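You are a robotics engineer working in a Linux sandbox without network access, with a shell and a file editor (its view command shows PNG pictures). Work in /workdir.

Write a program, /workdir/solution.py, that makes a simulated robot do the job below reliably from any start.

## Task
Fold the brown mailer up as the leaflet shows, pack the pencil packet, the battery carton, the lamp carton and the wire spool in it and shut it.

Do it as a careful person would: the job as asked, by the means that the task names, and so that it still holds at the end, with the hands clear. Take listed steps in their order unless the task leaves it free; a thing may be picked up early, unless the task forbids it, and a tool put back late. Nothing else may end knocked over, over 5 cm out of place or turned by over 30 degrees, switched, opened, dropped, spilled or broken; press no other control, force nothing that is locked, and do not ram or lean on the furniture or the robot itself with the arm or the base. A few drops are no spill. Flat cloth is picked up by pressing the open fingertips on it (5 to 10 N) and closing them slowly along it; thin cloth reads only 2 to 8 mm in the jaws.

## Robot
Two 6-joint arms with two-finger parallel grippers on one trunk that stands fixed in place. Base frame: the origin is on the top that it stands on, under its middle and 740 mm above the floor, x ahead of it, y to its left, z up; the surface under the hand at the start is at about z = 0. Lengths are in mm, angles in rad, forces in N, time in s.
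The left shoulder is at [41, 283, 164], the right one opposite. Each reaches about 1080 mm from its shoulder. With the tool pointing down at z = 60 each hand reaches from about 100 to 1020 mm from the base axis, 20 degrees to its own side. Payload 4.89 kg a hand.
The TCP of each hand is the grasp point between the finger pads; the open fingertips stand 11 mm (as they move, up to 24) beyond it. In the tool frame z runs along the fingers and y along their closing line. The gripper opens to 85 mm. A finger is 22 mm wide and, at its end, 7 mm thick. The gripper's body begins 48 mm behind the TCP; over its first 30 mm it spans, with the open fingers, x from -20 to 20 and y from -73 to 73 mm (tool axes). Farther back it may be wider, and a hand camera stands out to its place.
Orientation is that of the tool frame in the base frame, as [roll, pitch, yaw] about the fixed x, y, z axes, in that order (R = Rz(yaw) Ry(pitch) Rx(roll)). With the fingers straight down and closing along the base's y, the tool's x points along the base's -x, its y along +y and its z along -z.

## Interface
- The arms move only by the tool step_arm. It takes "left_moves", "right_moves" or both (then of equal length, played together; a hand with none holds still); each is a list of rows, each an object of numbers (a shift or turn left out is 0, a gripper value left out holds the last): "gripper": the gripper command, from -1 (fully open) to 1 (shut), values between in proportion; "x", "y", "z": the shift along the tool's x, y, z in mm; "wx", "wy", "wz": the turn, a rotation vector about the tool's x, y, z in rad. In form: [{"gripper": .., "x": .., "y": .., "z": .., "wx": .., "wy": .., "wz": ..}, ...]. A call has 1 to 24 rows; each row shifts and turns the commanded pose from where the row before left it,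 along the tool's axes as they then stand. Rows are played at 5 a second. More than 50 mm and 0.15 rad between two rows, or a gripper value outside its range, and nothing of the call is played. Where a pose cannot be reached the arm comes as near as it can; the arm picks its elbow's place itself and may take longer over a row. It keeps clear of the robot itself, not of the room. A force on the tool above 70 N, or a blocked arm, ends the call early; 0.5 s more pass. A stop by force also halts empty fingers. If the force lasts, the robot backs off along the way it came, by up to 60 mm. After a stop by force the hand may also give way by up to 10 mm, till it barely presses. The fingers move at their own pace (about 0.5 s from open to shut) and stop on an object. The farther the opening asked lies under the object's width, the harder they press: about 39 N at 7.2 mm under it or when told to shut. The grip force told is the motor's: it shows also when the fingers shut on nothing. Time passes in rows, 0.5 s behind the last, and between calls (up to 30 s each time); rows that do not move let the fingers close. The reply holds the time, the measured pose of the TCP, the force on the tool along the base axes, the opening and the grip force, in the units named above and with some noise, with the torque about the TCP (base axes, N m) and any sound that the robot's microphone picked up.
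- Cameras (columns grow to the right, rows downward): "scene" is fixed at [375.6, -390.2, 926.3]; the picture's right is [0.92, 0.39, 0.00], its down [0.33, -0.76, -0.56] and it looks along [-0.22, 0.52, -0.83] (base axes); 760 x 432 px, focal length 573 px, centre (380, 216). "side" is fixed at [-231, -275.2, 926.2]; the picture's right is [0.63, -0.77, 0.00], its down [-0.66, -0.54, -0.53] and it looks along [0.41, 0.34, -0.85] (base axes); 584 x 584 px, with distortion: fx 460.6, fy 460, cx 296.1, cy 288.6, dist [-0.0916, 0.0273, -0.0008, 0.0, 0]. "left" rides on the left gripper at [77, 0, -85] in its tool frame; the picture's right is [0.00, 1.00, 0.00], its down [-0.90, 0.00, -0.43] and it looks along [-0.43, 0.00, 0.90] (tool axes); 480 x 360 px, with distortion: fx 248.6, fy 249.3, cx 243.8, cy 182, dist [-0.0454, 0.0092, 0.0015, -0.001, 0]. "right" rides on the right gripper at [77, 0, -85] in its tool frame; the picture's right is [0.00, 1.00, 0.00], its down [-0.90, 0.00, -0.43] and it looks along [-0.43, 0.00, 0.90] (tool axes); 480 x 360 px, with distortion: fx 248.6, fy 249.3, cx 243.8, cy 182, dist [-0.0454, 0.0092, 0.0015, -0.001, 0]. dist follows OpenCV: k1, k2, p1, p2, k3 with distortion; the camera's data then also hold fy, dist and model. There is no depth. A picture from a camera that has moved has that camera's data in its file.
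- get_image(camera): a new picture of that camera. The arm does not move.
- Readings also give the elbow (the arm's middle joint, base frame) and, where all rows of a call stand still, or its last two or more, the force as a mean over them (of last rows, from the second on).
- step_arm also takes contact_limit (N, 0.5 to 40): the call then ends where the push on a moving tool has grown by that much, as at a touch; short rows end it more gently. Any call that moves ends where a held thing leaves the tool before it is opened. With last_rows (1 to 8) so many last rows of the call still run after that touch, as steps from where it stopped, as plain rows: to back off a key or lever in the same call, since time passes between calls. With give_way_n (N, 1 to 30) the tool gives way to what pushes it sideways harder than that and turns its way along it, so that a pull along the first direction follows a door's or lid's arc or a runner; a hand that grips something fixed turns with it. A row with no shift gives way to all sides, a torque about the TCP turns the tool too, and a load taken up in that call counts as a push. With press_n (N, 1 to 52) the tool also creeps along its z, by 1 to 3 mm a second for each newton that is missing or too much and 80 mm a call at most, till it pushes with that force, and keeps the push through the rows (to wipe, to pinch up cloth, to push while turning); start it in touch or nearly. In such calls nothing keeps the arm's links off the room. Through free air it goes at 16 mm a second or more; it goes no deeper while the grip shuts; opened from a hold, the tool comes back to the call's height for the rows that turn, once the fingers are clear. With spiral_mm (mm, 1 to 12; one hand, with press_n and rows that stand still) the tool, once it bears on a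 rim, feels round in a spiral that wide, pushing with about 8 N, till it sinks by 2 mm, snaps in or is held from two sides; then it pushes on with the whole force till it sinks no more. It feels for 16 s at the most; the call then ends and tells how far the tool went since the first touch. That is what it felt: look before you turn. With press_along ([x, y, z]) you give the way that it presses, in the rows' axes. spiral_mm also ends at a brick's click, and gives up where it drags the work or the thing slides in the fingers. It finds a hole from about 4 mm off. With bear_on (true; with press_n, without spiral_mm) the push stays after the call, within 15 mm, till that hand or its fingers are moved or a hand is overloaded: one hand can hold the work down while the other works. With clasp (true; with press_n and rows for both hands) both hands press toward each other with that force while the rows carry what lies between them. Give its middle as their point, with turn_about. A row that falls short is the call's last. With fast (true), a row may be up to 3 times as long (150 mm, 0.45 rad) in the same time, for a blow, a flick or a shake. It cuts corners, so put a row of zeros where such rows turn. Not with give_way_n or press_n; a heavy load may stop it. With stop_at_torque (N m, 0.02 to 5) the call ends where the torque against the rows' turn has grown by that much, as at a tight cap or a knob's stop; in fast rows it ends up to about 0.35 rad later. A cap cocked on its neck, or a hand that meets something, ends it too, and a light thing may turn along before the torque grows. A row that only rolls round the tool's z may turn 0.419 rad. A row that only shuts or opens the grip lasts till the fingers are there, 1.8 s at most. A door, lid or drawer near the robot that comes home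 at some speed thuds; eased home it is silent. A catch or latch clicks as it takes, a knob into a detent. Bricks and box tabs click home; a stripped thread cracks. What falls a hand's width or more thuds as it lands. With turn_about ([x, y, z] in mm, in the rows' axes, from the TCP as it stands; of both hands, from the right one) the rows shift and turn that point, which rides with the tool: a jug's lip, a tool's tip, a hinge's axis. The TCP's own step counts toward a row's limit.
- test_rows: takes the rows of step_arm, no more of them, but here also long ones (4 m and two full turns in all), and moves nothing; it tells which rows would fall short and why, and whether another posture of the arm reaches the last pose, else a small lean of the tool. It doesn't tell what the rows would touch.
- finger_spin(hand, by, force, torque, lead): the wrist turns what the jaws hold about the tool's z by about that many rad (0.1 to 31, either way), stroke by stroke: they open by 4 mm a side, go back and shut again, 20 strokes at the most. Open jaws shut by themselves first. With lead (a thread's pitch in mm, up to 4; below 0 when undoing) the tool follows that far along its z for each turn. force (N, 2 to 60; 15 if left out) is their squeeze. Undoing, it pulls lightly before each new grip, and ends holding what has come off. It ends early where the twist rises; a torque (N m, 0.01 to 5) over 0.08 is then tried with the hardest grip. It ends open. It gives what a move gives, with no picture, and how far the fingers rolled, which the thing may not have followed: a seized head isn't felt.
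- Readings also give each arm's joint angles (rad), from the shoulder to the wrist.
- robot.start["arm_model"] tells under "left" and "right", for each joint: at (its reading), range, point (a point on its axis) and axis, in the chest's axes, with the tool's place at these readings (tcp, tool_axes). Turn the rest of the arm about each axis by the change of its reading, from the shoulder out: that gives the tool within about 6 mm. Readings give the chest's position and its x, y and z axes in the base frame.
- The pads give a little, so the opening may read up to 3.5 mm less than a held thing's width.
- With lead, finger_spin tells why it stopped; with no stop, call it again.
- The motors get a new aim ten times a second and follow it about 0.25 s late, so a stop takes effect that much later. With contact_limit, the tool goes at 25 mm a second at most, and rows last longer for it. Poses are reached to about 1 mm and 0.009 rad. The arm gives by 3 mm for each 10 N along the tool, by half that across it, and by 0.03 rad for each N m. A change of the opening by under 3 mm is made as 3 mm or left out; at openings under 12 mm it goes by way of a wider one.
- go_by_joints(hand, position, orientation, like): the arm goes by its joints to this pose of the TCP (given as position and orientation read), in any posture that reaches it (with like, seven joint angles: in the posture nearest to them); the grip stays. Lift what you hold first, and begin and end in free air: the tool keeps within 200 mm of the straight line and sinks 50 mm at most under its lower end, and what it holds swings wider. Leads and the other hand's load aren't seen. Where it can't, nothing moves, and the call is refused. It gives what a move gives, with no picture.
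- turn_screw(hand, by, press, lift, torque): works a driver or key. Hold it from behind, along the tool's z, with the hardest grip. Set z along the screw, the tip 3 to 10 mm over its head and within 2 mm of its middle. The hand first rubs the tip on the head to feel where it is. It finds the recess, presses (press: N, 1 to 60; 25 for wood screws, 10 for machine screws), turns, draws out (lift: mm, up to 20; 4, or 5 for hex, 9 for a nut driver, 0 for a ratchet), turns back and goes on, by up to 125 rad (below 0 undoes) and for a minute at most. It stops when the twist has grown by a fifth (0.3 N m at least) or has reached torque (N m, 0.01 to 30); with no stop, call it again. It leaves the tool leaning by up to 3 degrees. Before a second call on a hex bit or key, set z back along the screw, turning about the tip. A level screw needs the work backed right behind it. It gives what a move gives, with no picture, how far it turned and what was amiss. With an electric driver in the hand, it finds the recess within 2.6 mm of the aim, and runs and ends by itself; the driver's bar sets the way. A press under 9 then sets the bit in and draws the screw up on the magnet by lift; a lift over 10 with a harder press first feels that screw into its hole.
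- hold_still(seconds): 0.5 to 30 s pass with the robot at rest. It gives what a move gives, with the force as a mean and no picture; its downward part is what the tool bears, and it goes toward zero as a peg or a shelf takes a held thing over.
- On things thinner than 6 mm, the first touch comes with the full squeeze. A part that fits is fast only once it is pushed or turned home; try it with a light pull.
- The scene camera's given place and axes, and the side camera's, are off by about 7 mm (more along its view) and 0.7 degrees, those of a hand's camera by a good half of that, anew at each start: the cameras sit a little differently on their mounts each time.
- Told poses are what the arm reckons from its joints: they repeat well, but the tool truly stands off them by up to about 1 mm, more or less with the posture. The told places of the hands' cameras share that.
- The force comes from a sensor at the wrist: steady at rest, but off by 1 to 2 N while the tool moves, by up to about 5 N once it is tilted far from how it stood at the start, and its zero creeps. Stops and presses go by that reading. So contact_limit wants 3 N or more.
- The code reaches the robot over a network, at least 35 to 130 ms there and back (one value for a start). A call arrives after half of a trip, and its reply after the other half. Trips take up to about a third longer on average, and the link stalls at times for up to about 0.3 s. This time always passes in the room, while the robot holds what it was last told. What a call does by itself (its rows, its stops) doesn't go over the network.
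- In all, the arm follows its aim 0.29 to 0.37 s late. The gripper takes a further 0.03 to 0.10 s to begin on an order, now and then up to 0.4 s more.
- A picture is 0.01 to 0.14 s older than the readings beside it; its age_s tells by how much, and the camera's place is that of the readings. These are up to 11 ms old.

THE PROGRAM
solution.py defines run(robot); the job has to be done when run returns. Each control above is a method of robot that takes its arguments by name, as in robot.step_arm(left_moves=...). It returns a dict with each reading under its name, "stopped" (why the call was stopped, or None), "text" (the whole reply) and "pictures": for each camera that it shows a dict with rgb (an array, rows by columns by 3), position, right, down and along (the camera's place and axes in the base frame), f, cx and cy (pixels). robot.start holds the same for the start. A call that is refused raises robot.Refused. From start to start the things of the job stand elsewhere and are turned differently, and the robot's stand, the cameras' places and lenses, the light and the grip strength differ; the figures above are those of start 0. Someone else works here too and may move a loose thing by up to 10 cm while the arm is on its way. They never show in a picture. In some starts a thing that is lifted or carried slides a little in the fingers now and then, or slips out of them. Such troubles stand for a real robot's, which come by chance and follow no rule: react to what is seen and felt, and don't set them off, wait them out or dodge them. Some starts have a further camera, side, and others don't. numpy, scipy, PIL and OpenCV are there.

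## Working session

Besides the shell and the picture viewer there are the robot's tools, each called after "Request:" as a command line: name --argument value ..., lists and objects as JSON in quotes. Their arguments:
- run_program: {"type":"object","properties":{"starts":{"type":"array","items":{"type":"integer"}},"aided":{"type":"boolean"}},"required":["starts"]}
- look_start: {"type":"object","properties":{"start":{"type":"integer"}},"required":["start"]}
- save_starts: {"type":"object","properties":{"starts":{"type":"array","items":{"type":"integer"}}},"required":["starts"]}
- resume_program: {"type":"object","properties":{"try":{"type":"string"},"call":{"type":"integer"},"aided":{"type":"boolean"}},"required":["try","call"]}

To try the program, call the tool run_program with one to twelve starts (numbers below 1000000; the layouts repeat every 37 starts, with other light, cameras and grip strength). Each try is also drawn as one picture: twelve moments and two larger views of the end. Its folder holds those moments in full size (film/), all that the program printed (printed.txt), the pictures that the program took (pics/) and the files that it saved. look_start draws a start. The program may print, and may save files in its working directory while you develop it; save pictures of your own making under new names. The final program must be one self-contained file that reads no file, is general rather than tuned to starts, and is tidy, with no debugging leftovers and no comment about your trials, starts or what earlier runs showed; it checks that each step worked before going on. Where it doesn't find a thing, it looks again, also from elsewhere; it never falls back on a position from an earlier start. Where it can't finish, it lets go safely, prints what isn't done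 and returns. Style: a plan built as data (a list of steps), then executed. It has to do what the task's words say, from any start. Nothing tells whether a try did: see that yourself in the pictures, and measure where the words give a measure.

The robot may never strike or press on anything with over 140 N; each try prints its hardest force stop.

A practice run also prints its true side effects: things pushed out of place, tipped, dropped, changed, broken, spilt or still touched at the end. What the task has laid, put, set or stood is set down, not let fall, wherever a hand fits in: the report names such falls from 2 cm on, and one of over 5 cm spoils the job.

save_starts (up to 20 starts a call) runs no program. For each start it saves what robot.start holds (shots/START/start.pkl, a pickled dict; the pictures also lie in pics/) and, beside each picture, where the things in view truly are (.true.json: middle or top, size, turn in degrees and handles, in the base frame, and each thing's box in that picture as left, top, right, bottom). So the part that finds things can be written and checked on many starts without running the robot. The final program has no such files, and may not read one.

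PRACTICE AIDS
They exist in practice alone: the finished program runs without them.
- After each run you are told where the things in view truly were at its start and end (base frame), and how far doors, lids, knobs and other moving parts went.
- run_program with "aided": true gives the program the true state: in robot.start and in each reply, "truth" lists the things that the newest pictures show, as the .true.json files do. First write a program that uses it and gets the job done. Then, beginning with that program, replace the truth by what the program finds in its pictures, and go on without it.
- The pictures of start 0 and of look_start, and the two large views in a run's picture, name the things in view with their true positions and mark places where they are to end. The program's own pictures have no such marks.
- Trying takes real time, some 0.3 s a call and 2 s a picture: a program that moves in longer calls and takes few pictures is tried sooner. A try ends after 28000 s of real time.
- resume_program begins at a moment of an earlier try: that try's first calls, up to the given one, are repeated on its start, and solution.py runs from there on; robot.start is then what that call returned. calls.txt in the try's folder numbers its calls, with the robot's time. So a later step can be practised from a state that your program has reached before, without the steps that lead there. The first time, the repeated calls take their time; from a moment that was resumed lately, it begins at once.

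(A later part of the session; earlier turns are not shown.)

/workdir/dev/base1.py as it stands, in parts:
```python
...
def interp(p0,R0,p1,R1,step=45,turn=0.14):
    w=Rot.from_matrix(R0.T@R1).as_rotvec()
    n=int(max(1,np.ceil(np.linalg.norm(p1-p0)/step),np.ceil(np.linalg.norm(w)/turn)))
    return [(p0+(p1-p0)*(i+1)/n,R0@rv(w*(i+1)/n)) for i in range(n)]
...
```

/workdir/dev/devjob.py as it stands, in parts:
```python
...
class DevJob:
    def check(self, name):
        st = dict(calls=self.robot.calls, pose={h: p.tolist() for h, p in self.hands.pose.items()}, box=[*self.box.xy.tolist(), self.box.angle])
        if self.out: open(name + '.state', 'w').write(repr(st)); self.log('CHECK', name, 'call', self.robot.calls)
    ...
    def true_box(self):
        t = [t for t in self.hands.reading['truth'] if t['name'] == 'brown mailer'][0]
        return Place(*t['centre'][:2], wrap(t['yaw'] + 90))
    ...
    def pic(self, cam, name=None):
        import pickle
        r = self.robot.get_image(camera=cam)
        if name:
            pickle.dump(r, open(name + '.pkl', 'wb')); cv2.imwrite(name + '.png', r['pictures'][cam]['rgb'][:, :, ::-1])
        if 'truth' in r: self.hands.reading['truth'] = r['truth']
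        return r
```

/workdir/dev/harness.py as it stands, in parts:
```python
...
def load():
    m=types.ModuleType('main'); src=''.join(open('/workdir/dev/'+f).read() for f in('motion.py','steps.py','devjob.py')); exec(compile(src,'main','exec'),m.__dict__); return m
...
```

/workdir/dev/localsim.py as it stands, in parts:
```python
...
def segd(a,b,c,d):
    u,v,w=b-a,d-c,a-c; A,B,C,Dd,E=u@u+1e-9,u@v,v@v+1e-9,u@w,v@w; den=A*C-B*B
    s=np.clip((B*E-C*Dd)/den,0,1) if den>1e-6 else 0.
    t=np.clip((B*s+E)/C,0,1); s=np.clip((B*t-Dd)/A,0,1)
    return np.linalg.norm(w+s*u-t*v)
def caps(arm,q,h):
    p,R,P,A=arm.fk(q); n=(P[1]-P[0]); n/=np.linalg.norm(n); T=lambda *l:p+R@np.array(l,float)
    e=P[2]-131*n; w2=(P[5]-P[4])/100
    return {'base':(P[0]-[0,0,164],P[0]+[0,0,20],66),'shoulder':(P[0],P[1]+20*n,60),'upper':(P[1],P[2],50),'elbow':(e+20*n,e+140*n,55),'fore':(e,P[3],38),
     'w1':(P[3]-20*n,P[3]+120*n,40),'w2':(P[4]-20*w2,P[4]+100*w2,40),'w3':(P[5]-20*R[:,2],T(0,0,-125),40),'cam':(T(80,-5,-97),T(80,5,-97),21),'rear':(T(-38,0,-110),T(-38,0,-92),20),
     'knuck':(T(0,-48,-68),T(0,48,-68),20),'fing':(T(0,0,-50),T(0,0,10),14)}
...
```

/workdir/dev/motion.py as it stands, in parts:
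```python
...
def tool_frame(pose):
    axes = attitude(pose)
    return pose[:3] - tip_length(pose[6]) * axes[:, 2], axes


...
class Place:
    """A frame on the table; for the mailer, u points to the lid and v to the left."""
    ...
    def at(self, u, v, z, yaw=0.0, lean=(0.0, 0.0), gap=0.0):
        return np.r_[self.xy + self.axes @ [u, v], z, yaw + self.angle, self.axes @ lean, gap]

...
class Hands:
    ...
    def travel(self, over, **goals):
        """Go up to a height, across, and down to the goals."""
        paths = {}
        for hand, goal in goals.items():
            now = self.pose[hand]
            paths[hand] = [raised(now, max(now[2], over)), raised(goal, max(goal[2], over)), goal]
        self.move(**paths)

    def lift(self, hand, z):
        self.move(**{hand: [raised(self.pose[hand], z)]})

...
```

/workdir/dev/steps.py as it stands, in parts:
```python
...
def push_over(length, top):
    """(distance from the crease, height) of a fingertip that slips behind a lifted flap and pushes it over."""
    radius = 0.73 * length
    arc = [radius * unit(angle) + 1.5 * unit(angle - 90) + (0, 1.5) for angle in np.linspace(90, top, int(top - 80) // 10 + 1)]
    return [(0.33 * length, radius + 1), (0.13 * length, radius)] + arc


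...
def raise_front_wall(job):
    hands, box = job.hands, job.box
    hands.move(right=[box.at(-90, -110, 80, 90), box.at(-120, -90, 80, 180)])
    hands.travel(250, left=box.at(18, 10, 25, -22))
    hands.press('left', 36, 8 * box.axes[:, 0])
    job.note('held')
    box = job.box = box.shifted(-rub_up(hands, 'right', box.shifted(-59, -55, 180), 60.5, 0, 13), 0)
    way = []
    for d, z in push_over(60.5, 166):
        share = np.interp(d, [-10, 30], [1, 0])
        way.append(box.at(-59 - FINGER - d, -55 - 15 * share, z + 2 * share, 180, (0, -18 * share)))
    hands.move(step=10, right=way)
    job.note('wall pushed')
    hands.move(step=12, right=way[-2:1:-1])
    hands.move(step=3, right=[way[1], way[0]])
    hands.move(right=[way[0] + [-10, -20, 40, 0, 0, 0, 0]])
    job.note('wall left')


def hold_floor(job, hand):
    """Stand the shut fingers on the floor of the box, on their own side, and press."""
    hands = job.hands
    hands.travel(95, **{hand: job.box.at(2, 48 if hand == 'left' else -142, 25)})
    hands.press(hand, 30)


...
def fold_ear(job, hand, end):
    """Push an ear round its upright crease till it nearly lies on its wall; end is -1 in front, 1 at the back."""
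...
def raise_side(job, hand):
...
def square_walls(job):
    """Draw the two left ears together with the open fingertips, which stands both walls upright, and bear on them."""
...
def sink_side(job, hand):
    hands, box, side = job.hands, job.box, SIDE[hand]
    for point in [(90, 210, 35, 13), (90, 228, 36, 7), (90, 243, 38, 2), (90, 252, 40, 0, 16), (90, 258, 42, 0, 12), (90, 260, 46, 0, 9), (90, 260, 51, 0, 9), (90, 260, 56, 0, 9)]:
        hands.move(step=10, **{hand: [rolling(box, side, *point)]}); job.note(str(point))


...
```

```bash
cd /workdir/dev; cat kin.py reach.py; grep -n "def report" -A45 localsim.py | head -120
```

```text
import numpy as np, pickle
from scipy.spatial.transform import Rotation as Rot
def rv(w):
    t=np.sqrt(w@w)
    if t<1e-12: return np.eye(3)
    k=w/t; K=np.array([[0,-k[2],k[1]],[k[2],0,-k[0]],[-k[1],k[0],0]])
    return np.eye(3)+np.sin(t)*K+(1-np.cos(t))*K@K
IDX=[0,1,3,4,5,6]
class Arm:
    def __init__(s,m,chest=(0,0,164)):
        s.at=np.array(m['at'])[IDX]; s.rng=np.array(m['range'])[IDX]
        s.pt=np.array(m['point'])[IDX]+chest; s.ax=np.array(m['axis'])[IDX]; s.ax/=np.linalg.norm(s.ax,axis=1)[:,None]
        s.tcp=np.array(m['tcp'])+chest; s.R=Rot.from_matrix(np.array(m['tool_axes']).T).as_matrix()
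    def fk(s,q):
        R=np.eye(3);t=np.zeros(3);P=[];A=[]
        for i in range(6):
            P.append(R@s.pt[i]+t);A.append(R@s.ax[i])
            Q=rv(s.ax[i]*(q[i]-s.at[i])); t=R@(s.pt[i]-Q@s.pt[i])+t; R=R@Q
        return R@s.tcp+t,R@s.R,np.array(P),np.array(A)
    def ik(s,p,R,q,it=60):
        q=np.array(q,float)
        for k in range(it):
            p1,R1,P,A=s.fk(q); e=np.r_[(p-p1)/300,Rot.from_matrix(R@R1.T).as_rotvec()]
            if e@e<1e-9: break
            J=np.vstack([np.cross(A,p1-P).T/300,A.T])
            d=np.linalg.solve(J.T@J+1e-4*np.eye(6),J.T@e); m=abs(d).max()
            q+=d*min(1,0.3/m)
        return q,np.sqrt(e@e)
    def margin(s,q): return np.minimum(q-s.rng[:,0],s.rng[:,1]-q)
if __name__=='__main__':
    d=pickle.load(open('/workdir/shots/0/start.pkl','rb'))
    np.set_printoptions(precision=2,suppress=True)
    D=np.diag([-1.,1,-1])
    for h in ('left','right'):
        a=Arm(d['arm_model'][h])
        for p in [(100,200,10),(50,200,10),(0,200,10),(100,280,10),(200,200,10),(200,100,10),(300,100,10),(30,-150,10)]:
            q,e=a.ik(np.array(p,float),D,a.at)
            print(h,p,q,round(e,4),a.margin(q).min().round(2),a.fk(q)[2][2:].round(0).tolist())
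import sys; sys.path.insert(0,'/workdir/dev')
from localsim import *
st=pickle.load(open('/workdir/shots/0/start.pkl','rb')); A={h:Arm(st['arm_model'][h]) for h in H}
D=np.diag([-1.,1,-1])
def att(yaw,lx,ly): return rv(np.radians([-ly,lx,0.]))@rv(np.radians([0,0,yaw*1.]))@D
far={'left':A['left'].ik(np.array([300,800,400.]),D,A['left'].at)[0],'right':A['right'].ik(np.array([300,-800,400.]),D,A['right'].at)[0]}
def solve(h,p,yaw,lx,ly):
    q=A[h].at.copy(); p0=A[h].tcp
    for t in (.25,.5,.75,1):
        R=att(yaw*t,lx*t,ly*t); q,e=A[h].ik(p0+(p-24*R[:,2]-p0)*t,R,q)
    return q,e
def code(h,p,yaw,lx,ly):
    q,e=solve(h,np.array(p,float),yaw,lx,ly)
    if e>.003: return 'X'
    c=clearance(A,{**far,h:q}); bad=[k for k in c if c[k][0]<LIM[k]]
    return {'arms':'a','self':'s','pole':'p','leaf':'l','table':'t','shelf':'h','joint':'j','wrist':'w'}[bad[0]] if bad else '.'
def maps(cases,xs=range(0,401,40),ys=range(400,-81,-40),z=5):
    print('     '+'  '.join(('%s y%d %d,%d'%(c[0][0],*c[1:])).ljust(len(ys)) for c in cases))
    for x in list(xs)[::-1]: print('%4d '%x+'  '.join(''.join(code(c[0],(x,y,z),*c[1:]) for y in ys) for c in cases))
if __name__=='__main__':
    print('cols y=400..-80 step -40')
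    maps([('right',0,0,0),('right',90,0,0),('right',-90,0,0),('right',170,0,0),('right',-170,0,0),('right',0,-25,0),('right',0,25,0),('right',0,0,-25),('right',90,0,-35),('right',0,0,25)])
    maps([('left',0,0,0),('left',90,0,0),('left',-90,0,0),('left',170,0,0),('left',-170,0,0),('left',0,-25,0),('left',0,25,0),('left',0,0,25),('left',-90,0,35),('left',0,0,-25)])
    print(np.round(np.c_[LEAF[:,:2],np.degrees(LEAF[:,2])]).tolist())
217:    def report(s):
218-        t=' '.join(f"{k}<{','.join(sorted(v))}>" for k,v in s.touch.items()); w=' '.join(f'{k}={v[0]:.0f}({v[1]})' for k,v in s.worst.items()); pk='F%.0f/%.0f'%tuple(s.peak.values())
219-        s.touch={}; s.worst={}; s.peak={h:0 for h in H}; return pk+' '+t+('  !! '+w if w else '')
220-    def save(s): return pickle.dumps(({k:v for k,v in s.__dict__.items() if k not in('J','film')}))
221-    @staticmethod
222-    def load(b):
223-        s=LocalRobot.__new__(LocalRobot); s.__dict__.update(pickle.loads(b)); s.J={n:s.m.joint(n) for n,*_ in PAN}; s.film=None; s.start=dict(s.start,**s.reply()); return s
224-    def draw(s,snap,at,az,el,scale=1.1,W=400,Hh=330,arms=False):
225-        t,X,R,q=snap; m=s.m; az,el=np.radians(az),np.radians(el)
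226-        f=-np.array([np.cos(az)*np.cos(el),np.sin(az)*np.cos(el),np.sin(el)]); r=np.cross(f,[0,0,1]); r/=np.linalg.norm(r); C=np.array([r,np.cross(f,r),f])
227-        im=np.full((Hh,W,3),235,np.uint8); zb=np.full((Hh,W),1e9); ids=np.zeros((Hh,W),int); objs=[]
228-        ring=np.array([(np.cos(a),np.sin(a)) for a in np.arange(12)*np.pi/6])
229-        for g in range(1,m.ngeom):
230-            sz=m.geom_size[g]
231-            if m.geom_type[g]==6: V=np.array([(a,b,c) for a in(1,-1) for b in(1,-1) for c in(1,-1)])*sz
232-            elif m.geom_type[g]==5: V=np.array([(*(p*sz[0]),c*sz[1]) for p in ring for c in(1,-1)])
233-            else: k=m.geom_dataid[g]; V=m.mesh_vert[m.mesh_vertadr[k]:m.mesh_vertadr[k]+m.mesh_vertnum[k]]
234-            objs.append(((V@R[g].reshape(3,3).T+X[g])*1000,m.geom_rgba[g][:3]*255))
235-        if arms:
236-            ico=np.array([(a,b,c) for a in(1,0,-1) for b in(1,0,-1) for c in(1,0,-1) if a or b or c],float); ico/=np.linalg.norm(ico,axis=1)[:,None]
237-            for h in H:
238-                for n,(a,b,rr) in list(caps(s.arms[h],q[h],h).items())[:7]+list(POLE.items()): objs.append((np.vstack([a+ico*rr,b+ico*rr]),np.array([170,190,210])))
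239-        for k,(V,col) in enumerate(objs):
240-            P=(V-at)@C.T*scale+[W/2,Hh/2,0]; E=ConvexHull(P).equations
241-            x0,y0=np.maximum(np.floor(P.min(0)[:2]).astype(int),0); x1,y1=np.minimum(np.ceil(P.max(0)[:2]).astype(int),[W,Hh])
242-            if x1<=x0 or y1<=y0: continue
243-            mask=np.zeros((Hh,W),np.uint8); cv2.fillConvexPoly(mask,cv2.convexHull((P[:,:2]*16).astype(np.int32)),1,shift=4)
244-            E=np.unique(E[E[:,2]<-0.02].round(5),axis=0); xx,yy=np.meshgrid(np.arange(x0,x1),np.arange(y0,y1))
245-            Z=-(xx[...,None]*E[:,0]+yy[...,None]*E[:,1]+E[:,3])/E[:,2]; i=Z.argmax(-1); z=Z.max(-1); sl=np.s_[y0:y1,x0:x1]
246-            ok=(mask[sl]>0)&(z<zb[sl]); zb[sl][ok]=z[ok]; ids[sl][ok]=k+1; im[sl][ok]=np.clip((0.75+0.45*(E[:,:3]@[-.4,-.6,-.7]))[i][ok][:,None]*col,0,255)
247-        im[1:][ids[1:]!=ids[:-1]]=40; im[:,1:][ids[:,1:]!=ids[:,:-1]]=40
248-        cv2.putText(im,'%.1f'%t,(4,14),0,.45,(200,0,0)); return im[:,:,::-1]
```

```bash
cd /workdir/dev; sed -n 1,216p localsim.py
```

```text
import numpy as np, mujoco, pickle, cv2, json, glob
from scipy.spatial.transform import Rotation as Rot
from scipy.spatial import ConvexHull
from kin import Arm, rv
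H=('left','right')
def mir(P): return [(u,-v) for u,v in P]
def rect(u0,u1,v0,v1): return [(u0,v0),(u1,v0),(u1,v1),(u0,v1)]
FE=[(-62,94.5),(-62,146),(-64,148),(-103,148),(-116,124),(-117.5,94.5)]
BE=[(63,95),(63,146),(65,148.5),(105,148.5),(118.5,125),(120,95)]
WG=[(125.5,87),(128,98),(141,115),(158,129),(175,139.5),(211,139.5),(230,87)]
# name,parent,hinge point,axis,polygon,length
PAN=[('front wall','base',(-59,0),(0,1),rect(-119.5,-59,-93,93),186),
     ('back wall','base',(59.3,0),(0,-1),rect(59.3,122.4,-93.5,93.5),187),
     ('lid','back wall',(122.4,0),(0,-1),rect(122.4,237,-87,87),172),
     ('tuck flap','lid',(237,0),(0,-1),[(237,-80),(270,-80),(284,-74),(291,-58),(291,58),(284,74),(270,80),(237,80)],160)]
for n,s in (('left',1),('right',-1)):
    f=(lambda P:P) if s>0 else mir
    PAN+=[(n+' front ear','front wall',(-90,s*94.5),(s,0),f(FE),56),(n+' back ear','back wall',(91,s*95),(s,0),f(BE),56),
      (n+' lid wing','lid',(178,s*87),(s,0),f(WG),105),(n+' outer wall','base',(0,s*98.2),(s,0),f(rect(-60,60,98.2,161)),118),
      (n+' wall top',n+' outer wall',(0,s*161),(s,0),f(rect(-56,56,161,168.5)),112),
      (n+' inner wall',n+' wall top',(0,s*168.5),(s,0),f([(-56,168.5),(56,168.5),(54,228.5),(-54,228.5)]),112)]
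ITEMS={'pencil packet':((94,32,17),(215,-165),-87,.03),'battery carton':((53,30,19),(153,-153),-95,.045),'lamp carton':((60,36,18),(90,-175),-84,.015),'wire spool':((40,40,19),(25,-157),-90,.02)}
def S(a): return ' '.join('%.6g'%x for x in np.ravel(a))
def M(a): return S(np.array(a,float)/1000)
def xml(x,y,psi,kf):
    assets=[]
    def geom(n,poly,o):
        V=[(u-o[0],v-o[1],z) for u,v in poly for z in (-1.5,1.5)]
        area=ConvexHull(np.array(poly)).volume
        P=np.array(poly)
        if len(poly)==4 and abs(np.ptp(P[:,0])*np.ptp(P[:,1])-area)<1:
            c=P.mean(0)-o; g=f'type="box" pos="{M([c[0],c[1],0])}" size="{M([np.ptp(P[:,0])/2,np.ptp(P[:,1])/2,1.5])}"'
        else:
            assets.append(f'<mesh name="{n}" vertex="{M(V)}"/>'); g=f'type="mesh" mesh="{n}"'
        return f'<geom name="{n}" {g} mass="{area*0.46e-6}" rgba=".75 .58 .36 1" contype="1" conaffinity="7"/>'
    def kids(p,o):
        t=''
        for n,par,h,a,poly,L in PAN:
            if par==p:
                k=0.38*L/1000*kf
                t+=f'<body name="{n}" pos="{M([h[0]-o[0],h[1]-o[1],0])}"><joint name="{n}" axis="{a[0]} {a[1]} 0" stiffness="{k}" damping="{k*0.03}" frictionloss="{k*0.175}" solreffriction="0.004 1" solimpfriction="0.999 0.9999 0.001" armature="2e-5" range="-100 170" solreflimit="0.004 1" solimplimit="0.99 0.999 0.001"/>'+geom(n,poly,np.array(h))+kids(n,h)+'</body>'
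        return t
    q=Rot.from_rotvec([0,0,np.radians(psi)]).as_quat()[[3,0,1,2]]
    card=f'<body name="base" pos="{M([x,y,1.5])}" quat="{S(q)}"><freejoint/>'+geom('base',rect(-59,59.3,-98.2,98.2),np.zeros(2))+kids('base',(0,0))+'</body>'
    g='';eq='';act=''
    assets.append('<mesh name="palm" vertex="%s"/>'%M([(sx*15,sy*yy,z) for sx in(1,-1) for sy in(1,-1) for yy,z in((36,-98),(42,-80),(26,-50),(10,-47))]))
    for i,h in enumerate(H):
        c=f'contype="{8<<i}" conaffinity="1" priority="1" friction="0.7" rgba="{.25+.2*i} .25 {.45-.2*i} 1" mass="0.02"'
        fing=''
        for s,sn in((1,'a'),(-1,'b')):
            fing+=f'<body name="{h}{sn}" gravcomp="1"><joint name="{h}{sn}" type="slide" axis="0 {s} 0" range="0 0.0426" armature="0.3" damping="60"/>'
            for gn,sz in(('pad',(11,3.75,18.75)),('brk',(8,3,17)),('fol',(14,14,6))): fing+=f'<geom name="{h} {gn}{sn}" type="box" size="{M(sz)}" {c}/>'
            fing+='</body>'
            for gn,sz in(('lnk',(19,6,33)),('cpl',(12,6.5,28))): fing+=f'<geom name="{h} {gn}{sn}" type="box" size="{M(sz)}" {c}/>'
        g+=f'''<body name="{h}m" mocap="true" pos="0 0 {1+i}"/><body name="{h}f" pos="0 0 {1+i}" gravcomp="1"><freejoint/><inertial pos="0 0 0" mass="20" diaginertia="1 1 1"/>
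<body name="{h}g" gravcomp="1"><joint name="{h}x" type="slide" axis="1 0 0" stiffness="6700" damping="150" armature="0.5"/><joint name="{h}y" type="slide" axis="0 1 0" stiffness="6700" damping="150" armature="0.5"/><joint name="{h}z" type="slide" axis="0 0 1" stiffness="3300" damping="110" armature="0.5"/>
<geom name="{h} body" type="cylinder" size="0.038 0.03" pos="0 0 -0.125" {c}/><geom name="{h} wrist" type="cylinder" size="0.04 0.07" pos="0 0 -0.22" {c}/><geom name="{h} palm" type="mesh" mesh="palm" {c}/>
<geom name="{h} rear" type="box" size="0.0125 0.018 0.021" pos="-0.0425 0 -0.101" {c}/><geom name="{h} cam" type="box" size="0.014 0.018 0.013" pos="0.081 0 -0.096" euler="0 -25 0" {c}/><geom name="{h} stalk" type="box" size="0.02 0.005 0.005" pos="0.053 0 -0.109" euler="0 -25 0" {c}/>{fing}</body></body>'''
        eq+=f'<weld body1="{h}m" body2="{h}f" solref="0.01 1" solimp="0.99 0.999 0.001"/><joint joint1="{h}a" joint2="{h}b" solref="0.004 1"/>'
        act+=f'<position name="{h}" joint="{h}a" kp="21600" forcerange="-78 78"/>'
    for n,s in(('left',1),('right',-1)):
        eq+=f'<joint name="{n}0" joint1="{n} outer wall" polycoef="1.5708 0 0 0 0" active="false" solref="0.02 1"/><joint name="{n}1" joint1="{n} wall top" polycoef="1.5708 0 0 0 0" active="false" solref="0.02 1"/><joint name="{n}2" joint1="{n} inner wall" polycoef="1.5708 0 0 0 0" active="false" solref="0.02 1"/>'
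    it=''
    for n,(sz,p,yaw,m) in ITEMS.items():
        sh=f'type="cylinder" size="0.02 0.0095"' if 'spool' in n else f'type="box" size="{M(np.array(sz)/2)}"'
        it+=f'<body name="{n}" pos="{M([p[0],p[1],sz[2]/2])}" euler="0 0 {yaw}"><freejoint/><geom name="{n}" {sh} mass="{m}" condim="4" contype="1" conaffinity="7" rgba=".2 .6 .3 1"/></body>'
    return f'''<mujoco><option timestep="0.001" integrator="implicitfast" cone="elliptic" impratio="20" noslip_iterations="0"><flag midphase="disable" multiccd="enable"/></option>
<default><geom friction="0.42" solref="0.004 1" solimp="0.99 0.999 0.0005"/></default><asset>{''.join(assets)}</asset>
<worldbody><geom name="table" type="plane" size="1 1 1" contype="2" conaffinity="24"/>{card}{g}{it}</worldbody><equality>{eq}</equality><actuator>{act}</actuator></mujoco>'''
def segd(a,b,c,d):
    u,v,w=b-a,d-c,a-c; A,B,C,Dd,E=u@u+1e-9,u@v,v@v+1e-9,u@w,v@w; den=A*C-B*B
    s=np.clip((B*E-C*Dd)/den,0,1) if den>1e-6 else 0.
    t=np.clip((B*s+E)/C,0,1); s=np.clip((B*t-Dd)/A,0,1)
    return np.linalg.norm(w+s*u-t*v)
def caps(arm,q,h):
    p,R,P,A=arm.fk(q); n=(P[1]-P[0]); n/=np.linalg.norm(n); T=lambda *l:p+R@np.array(l,float)
    e=P[2]-131*n; w2=(P[5]-P[4])/100
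    return {'base':(P[0]-[0,0,164],P[0]+[0,0,20],66),'shoulder':(P[0],P[1]+20*n,60),'upper':(P[1],P[2],50),'elbow':(e+20*n,e+140*n,55),'fore':(e,P[3],38),
     'w1':(P[3]-20*n,P[3]+120*n,40),'w2':(P[4]-20*w2,P[4]+100*w2,40),'w3':(P[5]-20*R[:,2],T(0,0,-125),40),'cam':(T(80,-5,-97),T(80,5,-97),21),'rear':(T(-38,0,-110),T(-38,0,-92),20),
     'knuck':(T(0,-48,-68),T(0,48,-68),20),'fing':(T(0,0,-50),T(0,0,10),14)}
POLE={'pole':(np.array([0,0,80.]),np.array([-110,0,800.]),24),'polebase':(np.array([0,0,0.]),np.array([0,0,60.]),50),'bracket':(np.array([-70,0,90.]),np.array([30,0,90.]),28)}
def leaflets():
    L=[]
    for f in sorted(glob.glob('/workdir/shots/*/pics/000_side.true.json')):
        for t in json.load(open(f))['things']:
            if t['name']=='mailer leaflet': L.append((*t['centre'][:2],np.radians(t['yaw']+90)))
    return np.array(L)
LEAF=leaflets()
def leafd(P):
    d=P[:,None,:2]-LEAF[None,:,:2]; c,s=np.cos(LEAF[:,2]),np.sin(LEAF[:,2]); u=d[...,0]*c+d[...,1]*s; v=-d[...,0]*s+d[...,1]*c; z=P[:,2:3]
    t=np.clip(((u+96)*96+z*265)/(96**2+265**2),0,1); du=u+96-96*t; dz=z-265*t
    inside=(du>0)&(z<265)
    return np.hypot(np.where(inside,0,np.hypot(du,dz)),np.maximum(abs(v)-210,0)).min(1)
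SELF=[(a,b) for a in('w2','w3','cam','rear','knuck','fing') for b in('base','shoulder','upper')]+[('w1','base'),('w1','shoulder'),('cam','fore'),('w3','fore'),('cam','w1')]
def clearance(arms,q):
    C={h:caps(arms[h],q[h],h) for h in H}; out={}
    def put(k,v,n):
        if v<out.get(k,(1e9,))[0]: out[k]=(v,n)
    for a,(p,r,ra) in C['left'].items():
        for b,(s,t,rb) in C['right'].items():
            if np.abs(p+r-s-t).max()<900: put('arms',segd(p,r,s,t)-ra-rb,a+'-'+b)
    for h in H:
        c=C[h]
        for a,b in SELF: put('self',segd(*c[a][:2],*c[b][:2])-c[a][2]-c[b][2],h[0]+':'+a+'-'+b)
        for a,(p,r,ra) in c.items():
            if a in('base','shoulder'): continue
            for b,(s,t,rb) in POLE.items(): put('pole',segd(p,r,s,t)-ra-rb,h[0]+':'+a)
            put('leaf',leafd(np.linspace(p,r,5)).min()-ra,h[0]+':'+a)
            if a not in('fing','knuck'): put('table',min(p[2],r[2])-ra,h[0]+':'+a)
            for pt in(p,r): put('shelf',np.hypot(max(405-pt[0],0),max(630-pt[2],0))-ra,h[0]+':'+a)
        mg=np.degrees(arms[h].margin(q[h])); put('joint',mg.min(),h[0]+':'+str(mg.argmin()))
        put('elbow',np.degrees(2.76-abs(q[h][2])),h[0])
        put('wrist',np.degrees(min(abs(q[h][4]),np.pi-abs(q[h][4]))),h[0])
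    return out
LIM=dict(elbow=1.5,arms=25,self=20,pole=20,leaf=15,table=15,shelf=20,joint=4,wrist=15)
class Refused(Exception): pass
class LocalRobot:
    Refused=Refused
    def __init__(s,x,y,psi,start=0,kf=1,seed=None,err=0,check=True):
        s.m=m=mujoco.MjModel.from_xml_string(xml(x,y,psi,kf)); s.d=d=mujoco.MjData(m); s.check=check
        st=pickle.load(open(f'/workdir/shots/{start}/start.pkl','rb')); s.rng=np.random.default_rng(seed)
        s.arms={h:Arm(st['arm_model'][h]) for h in H}; s.q={h:s.arms[h].at.copy() for h in H}
        s.cmd={h:(np.array(st[h+'_position']),Rot.from_euler('xyz',st[h+'_orientation']).as_matrix()) for h in H}
        s.act={h:s.cmd[h] for h in H}; s.gap={h:85.2 for h in H}; s.gapa=dict(s.gap); s.err=err; s.off={h:s.rng.uniform(-1,1,3)*err for h in H}
        s.J={n:m.joint(n) for n,*_ in PAN}; s.adr=np.array([j.qposadr[0] for j in s.J.values()]); s.smax=np.zeros(len(PAN)); s.k=np.array([j.stiffness[0] for j in s.J.values()]); s.broken=np.zeros(len(PAN),bool); s.frames=[]; s.touch={}; s.worst={}; s.sound=[]; s.film=None; s.peak={h:0 for h in H}
        for h in H:
            a=m.body(h+'f').jntadr[0]; a=m.jnt_qposadr[a]; d.qpos[a:a+3]=(s.cmd[h][0]+s.off[h])/1000; d.qpos[a+3:a+7]=Rot.from_matrix(s.cmd[h][1]).as_quat()[[3,0,1,2]]
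            d.joint(h+'a').qpos=d.joint(h+'b').qpos=0.0426
        s.w0={h:-1 for h in H}; s.tick(s.cmd); s.start=s.reply(); s.start['arm_model']=st['arm_model']; s.start['pictures']={}
    def shape(s,h):
        w=s.d.joint(h+'a').qpos[0]*2000
        if abs(w-s.w0[h])<0.05: return
        s.w0[h]=w; m=s.m; dy=37-(85.4-w)/2; jz=-77.8+np.sqrt(57.5**2-dy*dy); tip=jz+44.5; jy=13.2+dy
        an=np.radians(-7+46*(85.4-w)/85.4); top=np.array([30.6+31.8*np.cos(an),-83.8+31.8*np.sin(an)])
        for sg,n in((1,'a'),(-1,'b')):
            for g,p in(('pad',(3.75,tip-18.75)),('brk',(10.3,tip-21)),('fol',(16,jz-2))): m.geom(f'{h} {g}{n}').pos=np.array([0,sg*p[0],p[1]])/1000
            for g,a,b in(('lnk',np.array([13.2,-77.8]),np.array([jy,jz])),('cpl',top,np.array([jy+18,jz-6.5]))):
                c=(a+b)/2; t=-sg*np.arctan2(*(b-a)); G=m.geom(f'{h} {g}{n}'); G.pos=np.array([0,sg*c[0],c[1]])/1000; G.quat=[np.cos(t/2),np.sin(t/2),0,0]
        m.geom_sameframe[:]=0
    def force(s,h):
        d=s.d; return s.act[h][1]@np.array([d.joint(h+'x').qpos[0]*6700,d.joint(h+'y').qpos[0]*6700,d.joint(h+'z').qpos[0]*3300])
    def tick(s,aim):
        m,d=s.m,s.d
        for i,h in enumerate(H):
            p,R=s.act[h]; e=R.T@aim[h][1]; w=np.array([e[2,1]-e[1,2],e[0,2]-e[2,0],e[1,0]-e[0,1]])/2
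            s.act[h]=(p+(aim[h][0]-p)*0.09,R@rv(w*0.09)); d.mocap_pos[i]=(s.act[h][0]+s.off[h])/1000; mujoco.mju_mat2Quat(d.mocap_quat[i],s.act[h][1].ravel())
            s.gapa[h]+=np.clip(s.gap[h]-s.gapa[h],-1.7,1.7); d.ctrl[i]=(s.gapa[h] if s.gapa[h]>0.1 else -7)/2000; s.shape(h)
        mujoco.mj_step(m,d,10)
        th=np.degrees(d.qpos[s.adr]); sp=np.degrees(m.qpos_spring[s.adr]); Y=30.7+0.613*s.smax
        s.broken|=abs(th)>14.5; m.jnt_stiffness[[j.id for j in s.J.values()]]=s.k*np.where(s.broken,1,5.8)
        f=th-sp>Y; new=np.where(f,th-Y,sp); over=new>s.smax; new=np.where(over,(th-30.7)/1.613,new); new=np.where(f,np.maximum(new,sp),sp)
        new=np.minimum(new,th+np.maximum(Y/2,30)); s.smax=np.maximum(s.smax,new); m.qpos_spring[s.adr]=np.radians(new)
        for n,sg in(('left',1),('right',-1)):
            if not d.eq_active[m.equality(n+'0').id] and d.joint(n+' inner wall').qpos[0]+d.joint(n+' wall top').qpos[0]>2.9:
                b=d.body(n+' inner wall'); B=d.body('base'); t=B.xmat.reshape(3,3).T@(b.xpos+b.xmat.reshape(3,3)@[0,sg*.06,0]-B.xpos)*1000
                if abs(sg*t[1]-90.7)<1.5 and abs(d.joint(n+' outer wall').qpos[0]-1.57)<0.1:
                    for k in '012': d.eq_active[m.equality(n+k).id]=1
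                    s.sound.append('a click')
        if round(d.time*100)%5==0:
            for h in H: s.peak[h]=max(s.peak[h],np.linalg.norm(s.force(h)))
            for g1,g2 in d.contact.geom:
                a,b=m.geom(g1).name,m.geom(g2).name
                if (m.geom_contype[g1]>=8)!=(m.geom_contype[g2]>=8):
                    if m.geom_contype[g2]>=8: a,b=b,a
                    s.touch.setdefault(b,set()).add(a[0]+a.split()[1][:3])
        if s.film is not None and round(d.time*100)%20==0: s.film.append(s.snap())
    def snap(s): return (s.d.time,s.d.geom_xpos.copy(),s.d.geom_xmat.copy(),dict(s.q))
    def angles(s): return {n:np.degrees(s.d.qpos[j.qposadr[0]]) for n,j in s.J.items()}
    def truth(s):
        T=[]
        for n,b in [('brown mailer','base')]+[(n,n) for n in ITEMS]:
            B=s.d.body(b); R=B.xmat.reshape(3,3)
            T.append(dict(name=n,centre=list(B.xpos*1000),yaw=np.degrees(np.arctan2(R[1,0],R[0,0]))-(90 if b=='base' else 0),tilt=np.degrees(np.arccos(min(1,R[2,2])))))
        return T+[dict(name='brown mailer '+n,now=a) for n,a in s.angles().items()]
    def reply(s,stopped=None):
        r=dict(stopped=stopped,clock=s.d.time,truth=s.truth(),text='\n'.join('sound: '+x for x in s.sound),pictures={}); s.sound=[]
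        for h in H:
            B=s.d.body(h+'g'); r[h+'_position']=list(B.xpos*1000-s.off[h]); r[h+'_orientation']=list(Rot.from_matrix(B.xmat.reshape(3,3)).as_euler('xyz'))
            r[h+'_force']=list(s.force(h)); r[h+'_gripper_width']=s.d.joint(h+'a').qpos[0]*2000; r[h+'_finger_force']=abs(s.d.actuator_force[H.index(h)])/2
        return r
    def kin(s):
        for h in H:
            s.q[h],e=s.arms[h].ik(*s.cmd[h],s.q[h])
            if e>0.003: s.worst['IK']=(-1,h)
        for k,v in clearance(s.arms,s.q).items():
            if v[0]<s.worst.get(k,(LIM[k],))[0]: s.worst[k]=v
    def step_arm(s,left_moves=None,right_moves=None,contact_limit=None):
        rows=dict(left=left_moves,right=right_moves); n=max(len(r or []) for r in rows.values()); assert 1<=n<=24 and all(r is None or len(r)==n for r in rows.values())
        f0={h:s.force(h) for h in H}; stopped=None
        for i in range(n):
            a=dict(s.cmd); dl={}
            for h in H:
                r=rows[h][i] if rows[h] else {}
                t=np.array([r.get(k,0) for k in 'xyz']); w=np.array([r.get(k,0) for k in('wx','wy','wz')]); assert t@t<=2500.1 and w@w<=0.02251,(t,w)
                dl[h]=(a[h][1]@t,w)
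                if 'gripper' in r: assert -1<=r['gripper']<=1; s.gap[h]=(1-r['gripper'])*42.6
            N=20 if not contact_limit else max(20,int(max(np.linalg.norm(dl[h][0]) for h in H)*4))
            for k in range(1,N+1):
                s.cmd={h:(a[h][0]+dl[h][0]*k/N,a[h][1]@rv(dl[h][1]*k/N)) for h in H}; s.tick(s.cmd)
                for h in H:
                    if contact_limit and rows[h] and np.linalg.norm(s.force(h)-f0[h])>contact_limit:
                        stopped=f'stopped in row {i+1}: the force on the tool changed by as much as was asked'; f=s.force(h)-f0[h]
                        s.cmd[h]=(s.d.body(h+'g').xpos*1000-s.off[h]-f/np.linalg.norm(f)*0.3,s.cmd[h][1])
                    if np.linalg.norm(s.force(h))>70: stopped='stopped: force above 70 N'
                if stopped: break
            if s.check and any(np.abs(dl[h][0]).max()+np.abs(dl[h][1]).max()>0 for h in H): s.kin()
            if stopped: break
        if stopped:
            for h in H:
                if not(contact_limit and rows[h]): s.cmd[h]=(s.d.body(h+'g').xpos*1000-s.off[h],s.cmd[h][1])
        for k in range(70): s.tick(s.cmd)
        return s.reply(stopped)
    def hold_still(s,seconds):
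        for k in range(int(seconds*100)): s.tick(s.cmd)
        return s.reply()
    def get_image(s,camera): return dict(truth=s.truth(),pictures={},stopped=None,text='')
```

```bash
cd /workdir/dev; cat > t6.py <<'E'
from harness import *
from reach import A, far
m=load()
def q_of(h,pose):
    q=A[h].at.copy(); p0=np.r_[A[h].tcp,0,0,0,0]
    for t in (.2,.4,.6,.8,1):
        p,R=m.tool_frame(p0+(pose-p0)*t); q,e=A[h].ik(p,R,q)
    return q
def pairs(pl,pr,n=4):
    C={h:caps(A[h],q_of(h,p),h) for h,p in(('left',pl),('right',pr))}
    out=sorted((round(segd(p,r,s,t)-ra-rb),a+'-'+b) for a,(p,r,ra) in C['left'].items() for b,(s,t,rb) in C['right'].items())
    return out[:n]
if __name__=='__main__':
  for box,hold in(((262,193,-14),(17,14,0,0)),((262,193,-14),(18,10,0,-22)),((259,194,-12),(17,14,0,0))):
    B=m.Place(*box)
    for a in(0,25,30,35,45,50,55):
        print(box,hold,a,pairs(B.at(*hold),B.at(-59-11-3-56*np.cos(np.radians(a)),-55,56*np.sin(np.radians(a)),180)))
E
python3 t6.py
```

```text
(262, 193, -14) (17, 14, 0, 0) 0 [(19, 'cam-cam'), (33, 'cam-knuck'), (33, 'knuck-cam'), (35, 'cam-w3')]
(262, 193, -14) (17, 14, 0, 0) 25 [(22, 'cam-knuck'), (23, 'w2-w3'), (24, 'cam-cam'), (27, 'w2-cam')]
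(262, 193, -14) (17, 14, 0, 0) 30 [(20, 'cam-knuck'), (20, 'w2-w3'), (24, 'w2-cam'), (26, 'w3-cam')]
(262, 193, -14) (17, 14, 0, 0) 35 [(17, 'cam-knuck'), (17, 'w2-w3'), (21, 'w2-cam'), (24, 'w1-w3')]
(262, 193, -14) (17, 14, 0, 0) 45 [(12, 'cam-knuck'), (12, 'w2-w3'), (15, 'w2-cam'), (19, 'w1-w3')]
(262, 193, -14) (17, 14, 0, 0) 50 [(9, 'w2-w3'), (10, 'cam-knuck'), (13, 'w2-cam'), (16, 'w1-w3')]
(262, 193, -14) (17, 14, 0, 0) 55 [(7, 'cam-knuck'), (7, 'w2-w3'), (11, 'w2-cam'), (13, 'w2-w2')]
(262, 193, -14) (18, 10, 0, -22) 0 [(18, 'knuck-cam'), (33, 'w3-cam'), (36, 'w2-w3'), (39, 'w2-cam')]
(262, 193, -14) (18, 10, 0, -22) 25 [(22, 'w2-w3'), (24, 'w2-cam'), (25, 'w3-cam'), (28, 'w1-w3')]
(262, 193, -14) (18, 10, 0, -22) 30 [(19, 'w2-w3'), (21, 'w2-cam'), (23, 'w3-cam'), (25, 'w1-w3')]
(262, 193, -14) (18, 10, 0, -22) 35 [(16, 'w2-w3'), (18, 'w2-cam'), (22, 'w1-w3'), (22, 'w3-cam')]
(262, 193, -14) (18, 10, 0, -22) 45 [(10, 'w2-w3'), (13, 'w2-cam'), (17, 'w1-w3'), (17, 'w3-cam')]
(262, 193, -14) (18, 10, 0, -22) 50 [(7, 'w2-w3'), (10, 'w2-cam'), (14, 'w1-w3'), (15, 'w2-w2')]
(262, 193, -14) (18, 10, 0, -22) 55 [(5, 'w2-w3'), (8, 'w2-cam'), (12, 'w1-w3'), (12, 'w2-w2')]
(259, 194, -12) (17, 14, 0, 0) 0 [(19, 'cam-cam'), (33, 'cam-knuck'), (33, 'knuck-cam'), (35, 'cam-w3')]
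(259, 194, -12) (17, 14, 0, 0) 25 [(22, 'cam-knuck'), (24, 'cam-cam'), (25, 'w2-w3'), (27, 'w2-cam')]
(259, 194, -12) (17, 14, 0, 0) 30 [(20, 'cam-knuck'), (23, 'w2-w3'), (24, 'w2-cam'), (26, 'w3-cam')]
(259, 194, -12) (17, 14, 0, 0) 35 [(17, 'cam-knuck'), (20, 'w2-w3'), (21, 'w2-cam'), (24, 'w3-cam')]
(259, 194, -12) (17, 14, 0, 0) 45 [(12, 'cam-knuck'), (14, 'w2-w3'), (16, 'w2-cam'), (20, 'w3-cam')]
(259, 194, -12) (17, 14, 0, 0) 50 [(10, 'cam-knuck'), (12, 'w2-w3'), (14, 'w2-cam'), (18, 'w2-w2')]
(259, 194, -12) (17, 14, 0, 0) 55 [(7, 'cam-knuck'), (9, 'w2-w3'), (11, 'w2-cam'), (16, 'w2-w2')]
```

```bash
cd /workdir/dev; cat > t7.py <<'E'
from t6 import *
B=m.Place(262,193,-14)
def worst(hold,v,lean0):
    W=[]
    for a in(0,25,55): W.append(pairs(hold,B.at(-59-11-3-56*np.cos(np.radians(a)),v,56*np.sin(np.radians(a)),180,(0,lean0)),1)[0])
    for d,z in m.push_over(60.5,166)[::2]:
        share=np.interp(d,[-10,30],[1,0])
        W.append(pairs(hold,B.at(-59-11-d,v-15*share,z+2*share,180,(0,lean0+(-18-lean0)*share)),1)[0])
    return W
for hold,v,l in (((17,14,0,0,(0,0)),-55,0),((17,14,0,-15,(0,10)),-55,0),((17,10,0,-15,(5,10)),-55,0),((17,10,0,-15,(0,10)),-55,-6),((17,5,0,-15,(0,12)),-50,-8)):
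    h=B.at(*hold); print(hold,v,l,'elbow',round(2.76-abs(q_of('left',h)[2]),2),worst(h,v,l))
E
python3 t7.py
```

```text
(17, 14, 0, 0, (0, 0)) -55 0 elbow 0.12 [(19, 'cam-cam'), (22, 'cam-knuck'), (7, 'cam-knuck'), (2, 'cam-knuck'), (15, 'cam-knuck'), (27, 'cam-knuck'), (27, 'cam-knuck'), (26, 'w3-knuck'), (15, 'knuck-knuck')]
(17, 14, 0, -15, (0, 10)) -55 0 elbow 0.07 [(23, 'shoulder-rear'), (22, 'shoulder-rear'), (33, 'w2-w3'), (37, 'cam-knuck'), (53, 'knuck-knuck'), (47, 'knuck-knuck'), (35, 'knuck-knuck'), (22, 'knuck-knuck'), (13, 'knuck-knuck')]
(17, 10, 0, -15, (5, 10)) -55 0 elbow 0.14 [(25, 'shoulder-rear'), (25, 'shoulder-rear'), (37, 'cam-knuck'), (37, 'cam-knuck'), (51, 'cam-knuck'), (51, 'knuck-knuck'), (38, 'knuck-knuck'), (25, 'knuck-knuck'), (15, 'knuck-knuck')]
(17, 10, 0, -15, (0, 10)) -55 -6 elbow 0.07 [(31, 'knuck-cam'), (34, 'shoulder-rear'), (40, 'cam-knuck'), (42, 'cam-knuck'), (52, 'w2-knuck'), (46, 'knuck-knuck'), (33, 'knuck-knuck'), (20, 'knuck-knuck'), (10, 'knuck-knuck')]
(17, 5, 0, -15, (0, 12)) -50 -8 elbow 0.07 [(29, 'knuck-cam'), (32, 'shoulder-rear'), (39, 'cam-knuck'), (39, 'cam-knuck'), (49, 'w2-knuck'), (43, 'knuck-knuck'), (29, 'knuck-knuck'), (16, 'knuck-knuck'), (5, 'knuck-knuck')]
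```

```bash
cd /workdir; sed -i 's/hands.travel(250, left=box.at(18, 10, 25, -22))/hands.travel(250, left=box.at(17, 13, 25, -12, (4, 10)))/' dev/steps.py; cd dev; cat > b1 <<'E'
job.pic('side'); job.box=job.true_box(); raise_front_wall(job); job.check('front')
hold_floor(job,'left'); fold_ear(job,'right',-1); fold_ear(job,'right',1); job.check('rears')
hands.travel(120,left=job.box.at(0,90,120)); hold_floor(job,'right'); fold_ear(job,'left',-1); fold_ear(job,'left',1); hands.lift('right',60); hold_floor(job,'left'); job.check('ears')
job.box=job.true_box()
raise_side(job,'right'); job.check('raised'); square_walls(job); job.check('square'); sink_side(job,'right'); job.check('rolled')
E
./mk 045 back < b1
```

```text
(no output)
```

Request:
resume_program --try "045_start2" --call 49 --aided true

```text
start 2: the program ran to its end; ended at 314 s after 80 calls; force stops 0; side effects: kit box left front ear is still touched; kit box left back ear is still touched; kit box right side is still touched; kit box right inner is still touched; picture: runs/047_start2/film.png
truly, at the start (base frame, mm): brown mailer middle [158.0, 210.0, 2.0], turned -99.0 degrees; pencil packet middle [211.0, -168.0, 13.0], turned -87.0 degrees; brown mailer inside top [162.0, 209.0, 3.0], turned -99.0 degrees; battery carton middle [149.0, -156.0, 14.0], turned -95.0 degrees; lamp carton middle [86.0, -178.0, 13.0], turned -84.0 degrees; wire spool middle [21.0, -159.0, 14.0], turned -90.0 degrees; mailer leaflet middle [551.0, 135.0, 133.0], turned -109.0 degrees; brown mailer tuck flap middle [420.0, 169.0, 2.0], turned to -0.0 degrees (shut 90.0, open 0.0); brown mailer lid middle [335.0, 182.0, 2.0], turned to -0.0 degrees (shut 90.0, open 0.0); brown mailer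 left lid wing middle [353.0, 291.0, 2.0], turned to 0.0 degrees (shut 90.0, open 0.0); brown mailer right lid wing middle [319.0, 73.0, 2.0], turned to 0.0 degrees (shut 90.0, open 0.0); calculator middle [620.0, -475.0, 10.0], turned -102.0 degrees; brown mailer back wall middle [248.0, 196.0, 2.0], turned to -0.0 degrees (shut 90.0, open 0.0); brown mailer left back ear middle [265.0, 316.0, 2.0], turned to 0.0 degrees (shut 90.0, open 0.0); brown mailer right back ear middle [227.0, 76.0, 2.0], turned to 0.0 degrees (shut 90.0, open 0.0); orange t-shirt middle [359.0, -441.0, 39.0], its own corners (two of the hem, then the upper outer ends) [[419.0, -417.0, 5.0], [368.0, -464.0, 5.0], [251.0, -430.0, 5.0], [334.0, -402.0, 5.0]], the middle of its top edge [343.0, -419.0, 80.0], 17% lying open
truly, at the end (base frame, mm): brown mailer middle [259.0, 194.0, 2.0], turned -104.0 degrees; pencil packet middle [211.0, -168.0, 13.0], turned -87.0 degrees; brown mailer inside top [263.0, 193.0, 3.0], turned -104.0 degrees; battery carton middle [149.0, -156.0, 14.0], turned -95.0 degrees; lamp carton middle [86.0, -178.0, 13.0], turned -84.0 degrees; wire spool middle [21.0, -159.0, 14.0], turned -90.0 degrees; brown mailer right wall top middle [237.0, 101.0, 64.0], turned to 93.9 degrees (shut 90.0, open 0.0); brown mailer right inner wall middle [243.0, 126.0, 43.0], turned to 39.8 degrees (shut 90.0, open 0.0); brown mailer right outer wall middle [236.0, 98.0, 33.0], turned to 88.7 degrees (shut 90.0, open 0.0); brown mailer right front ear middle [205.0, 110.0, 32.0], turned to 89.5 degrees (shut 90.0, open 0.0); brown mailer right back ear middle [269.0, 94.0, 32.0], turned to 89.5 degrees (shut 90.0, open 0.0); brown mailer left back ear middle [315.0, 284.0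, 32.0], turned to 79.2 degrees (shut 90.0, open 0.0); brown mailer left front ear middle [251.0, 299.0, 32.0], turned to 80.0 degrees (shut 90.0, open 0.0); brown mailer left outer wall middle [290.0, 321.0, 2.0], turned to 0.0 degrees (shut 90.0, open 0.0); brown mailer left lid wing middle [353.0, 285.0, 122.0], turned to 0.3 degrees (shut 90.0, open 0.0); brown mailer right lid wing middle [301.0, 71.0, 122.0], turned to 0.3 degrees (shut 90.0, open 0.0)
truly, parts that move: brown mailer tuck flap turns from 90 (shut) to 0 (open) degrees: -0 at the start, -0 to 14.5 on the way, 14.5 at the end; brown mailer lid turns from 90 (shut) to 0 (open) degrees: -0 at the start, -12.8 to -0 on the way, -12.3 at the end; brown mailer left lid wing turns from 90 (shut) to 0 (open) degrees: 0 at the start, 0 to 0.4 on the way, 0.3 at the end; brown mailer right lid wing turns from 90 (shut) to 0 (open) degrees: 0 at the start, 0 to 0.4 on the way, 0.3 at the end; brown mailer back wall turns from 90 (shut) to 0 (open) degrees: -0 at the start, -0 to 81 on the way, 65 at the end; brown mailer left back ear turns from 90 (shut) to 0 (open) degrees: 0 at the start, -8 to 160.6 on the way, 79.2 at the end; brown mailer right back ear turns from 90 (shut) to 0 (open) degrees: 0 at the start, -8 to 160.2 on the way, 89.5 at the end; brown mailer right outer wall turns from 90 (shut) to 0 (open) degrees: 0 at the start, -0.1 to 102 on the way, 88.7 at the end
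```

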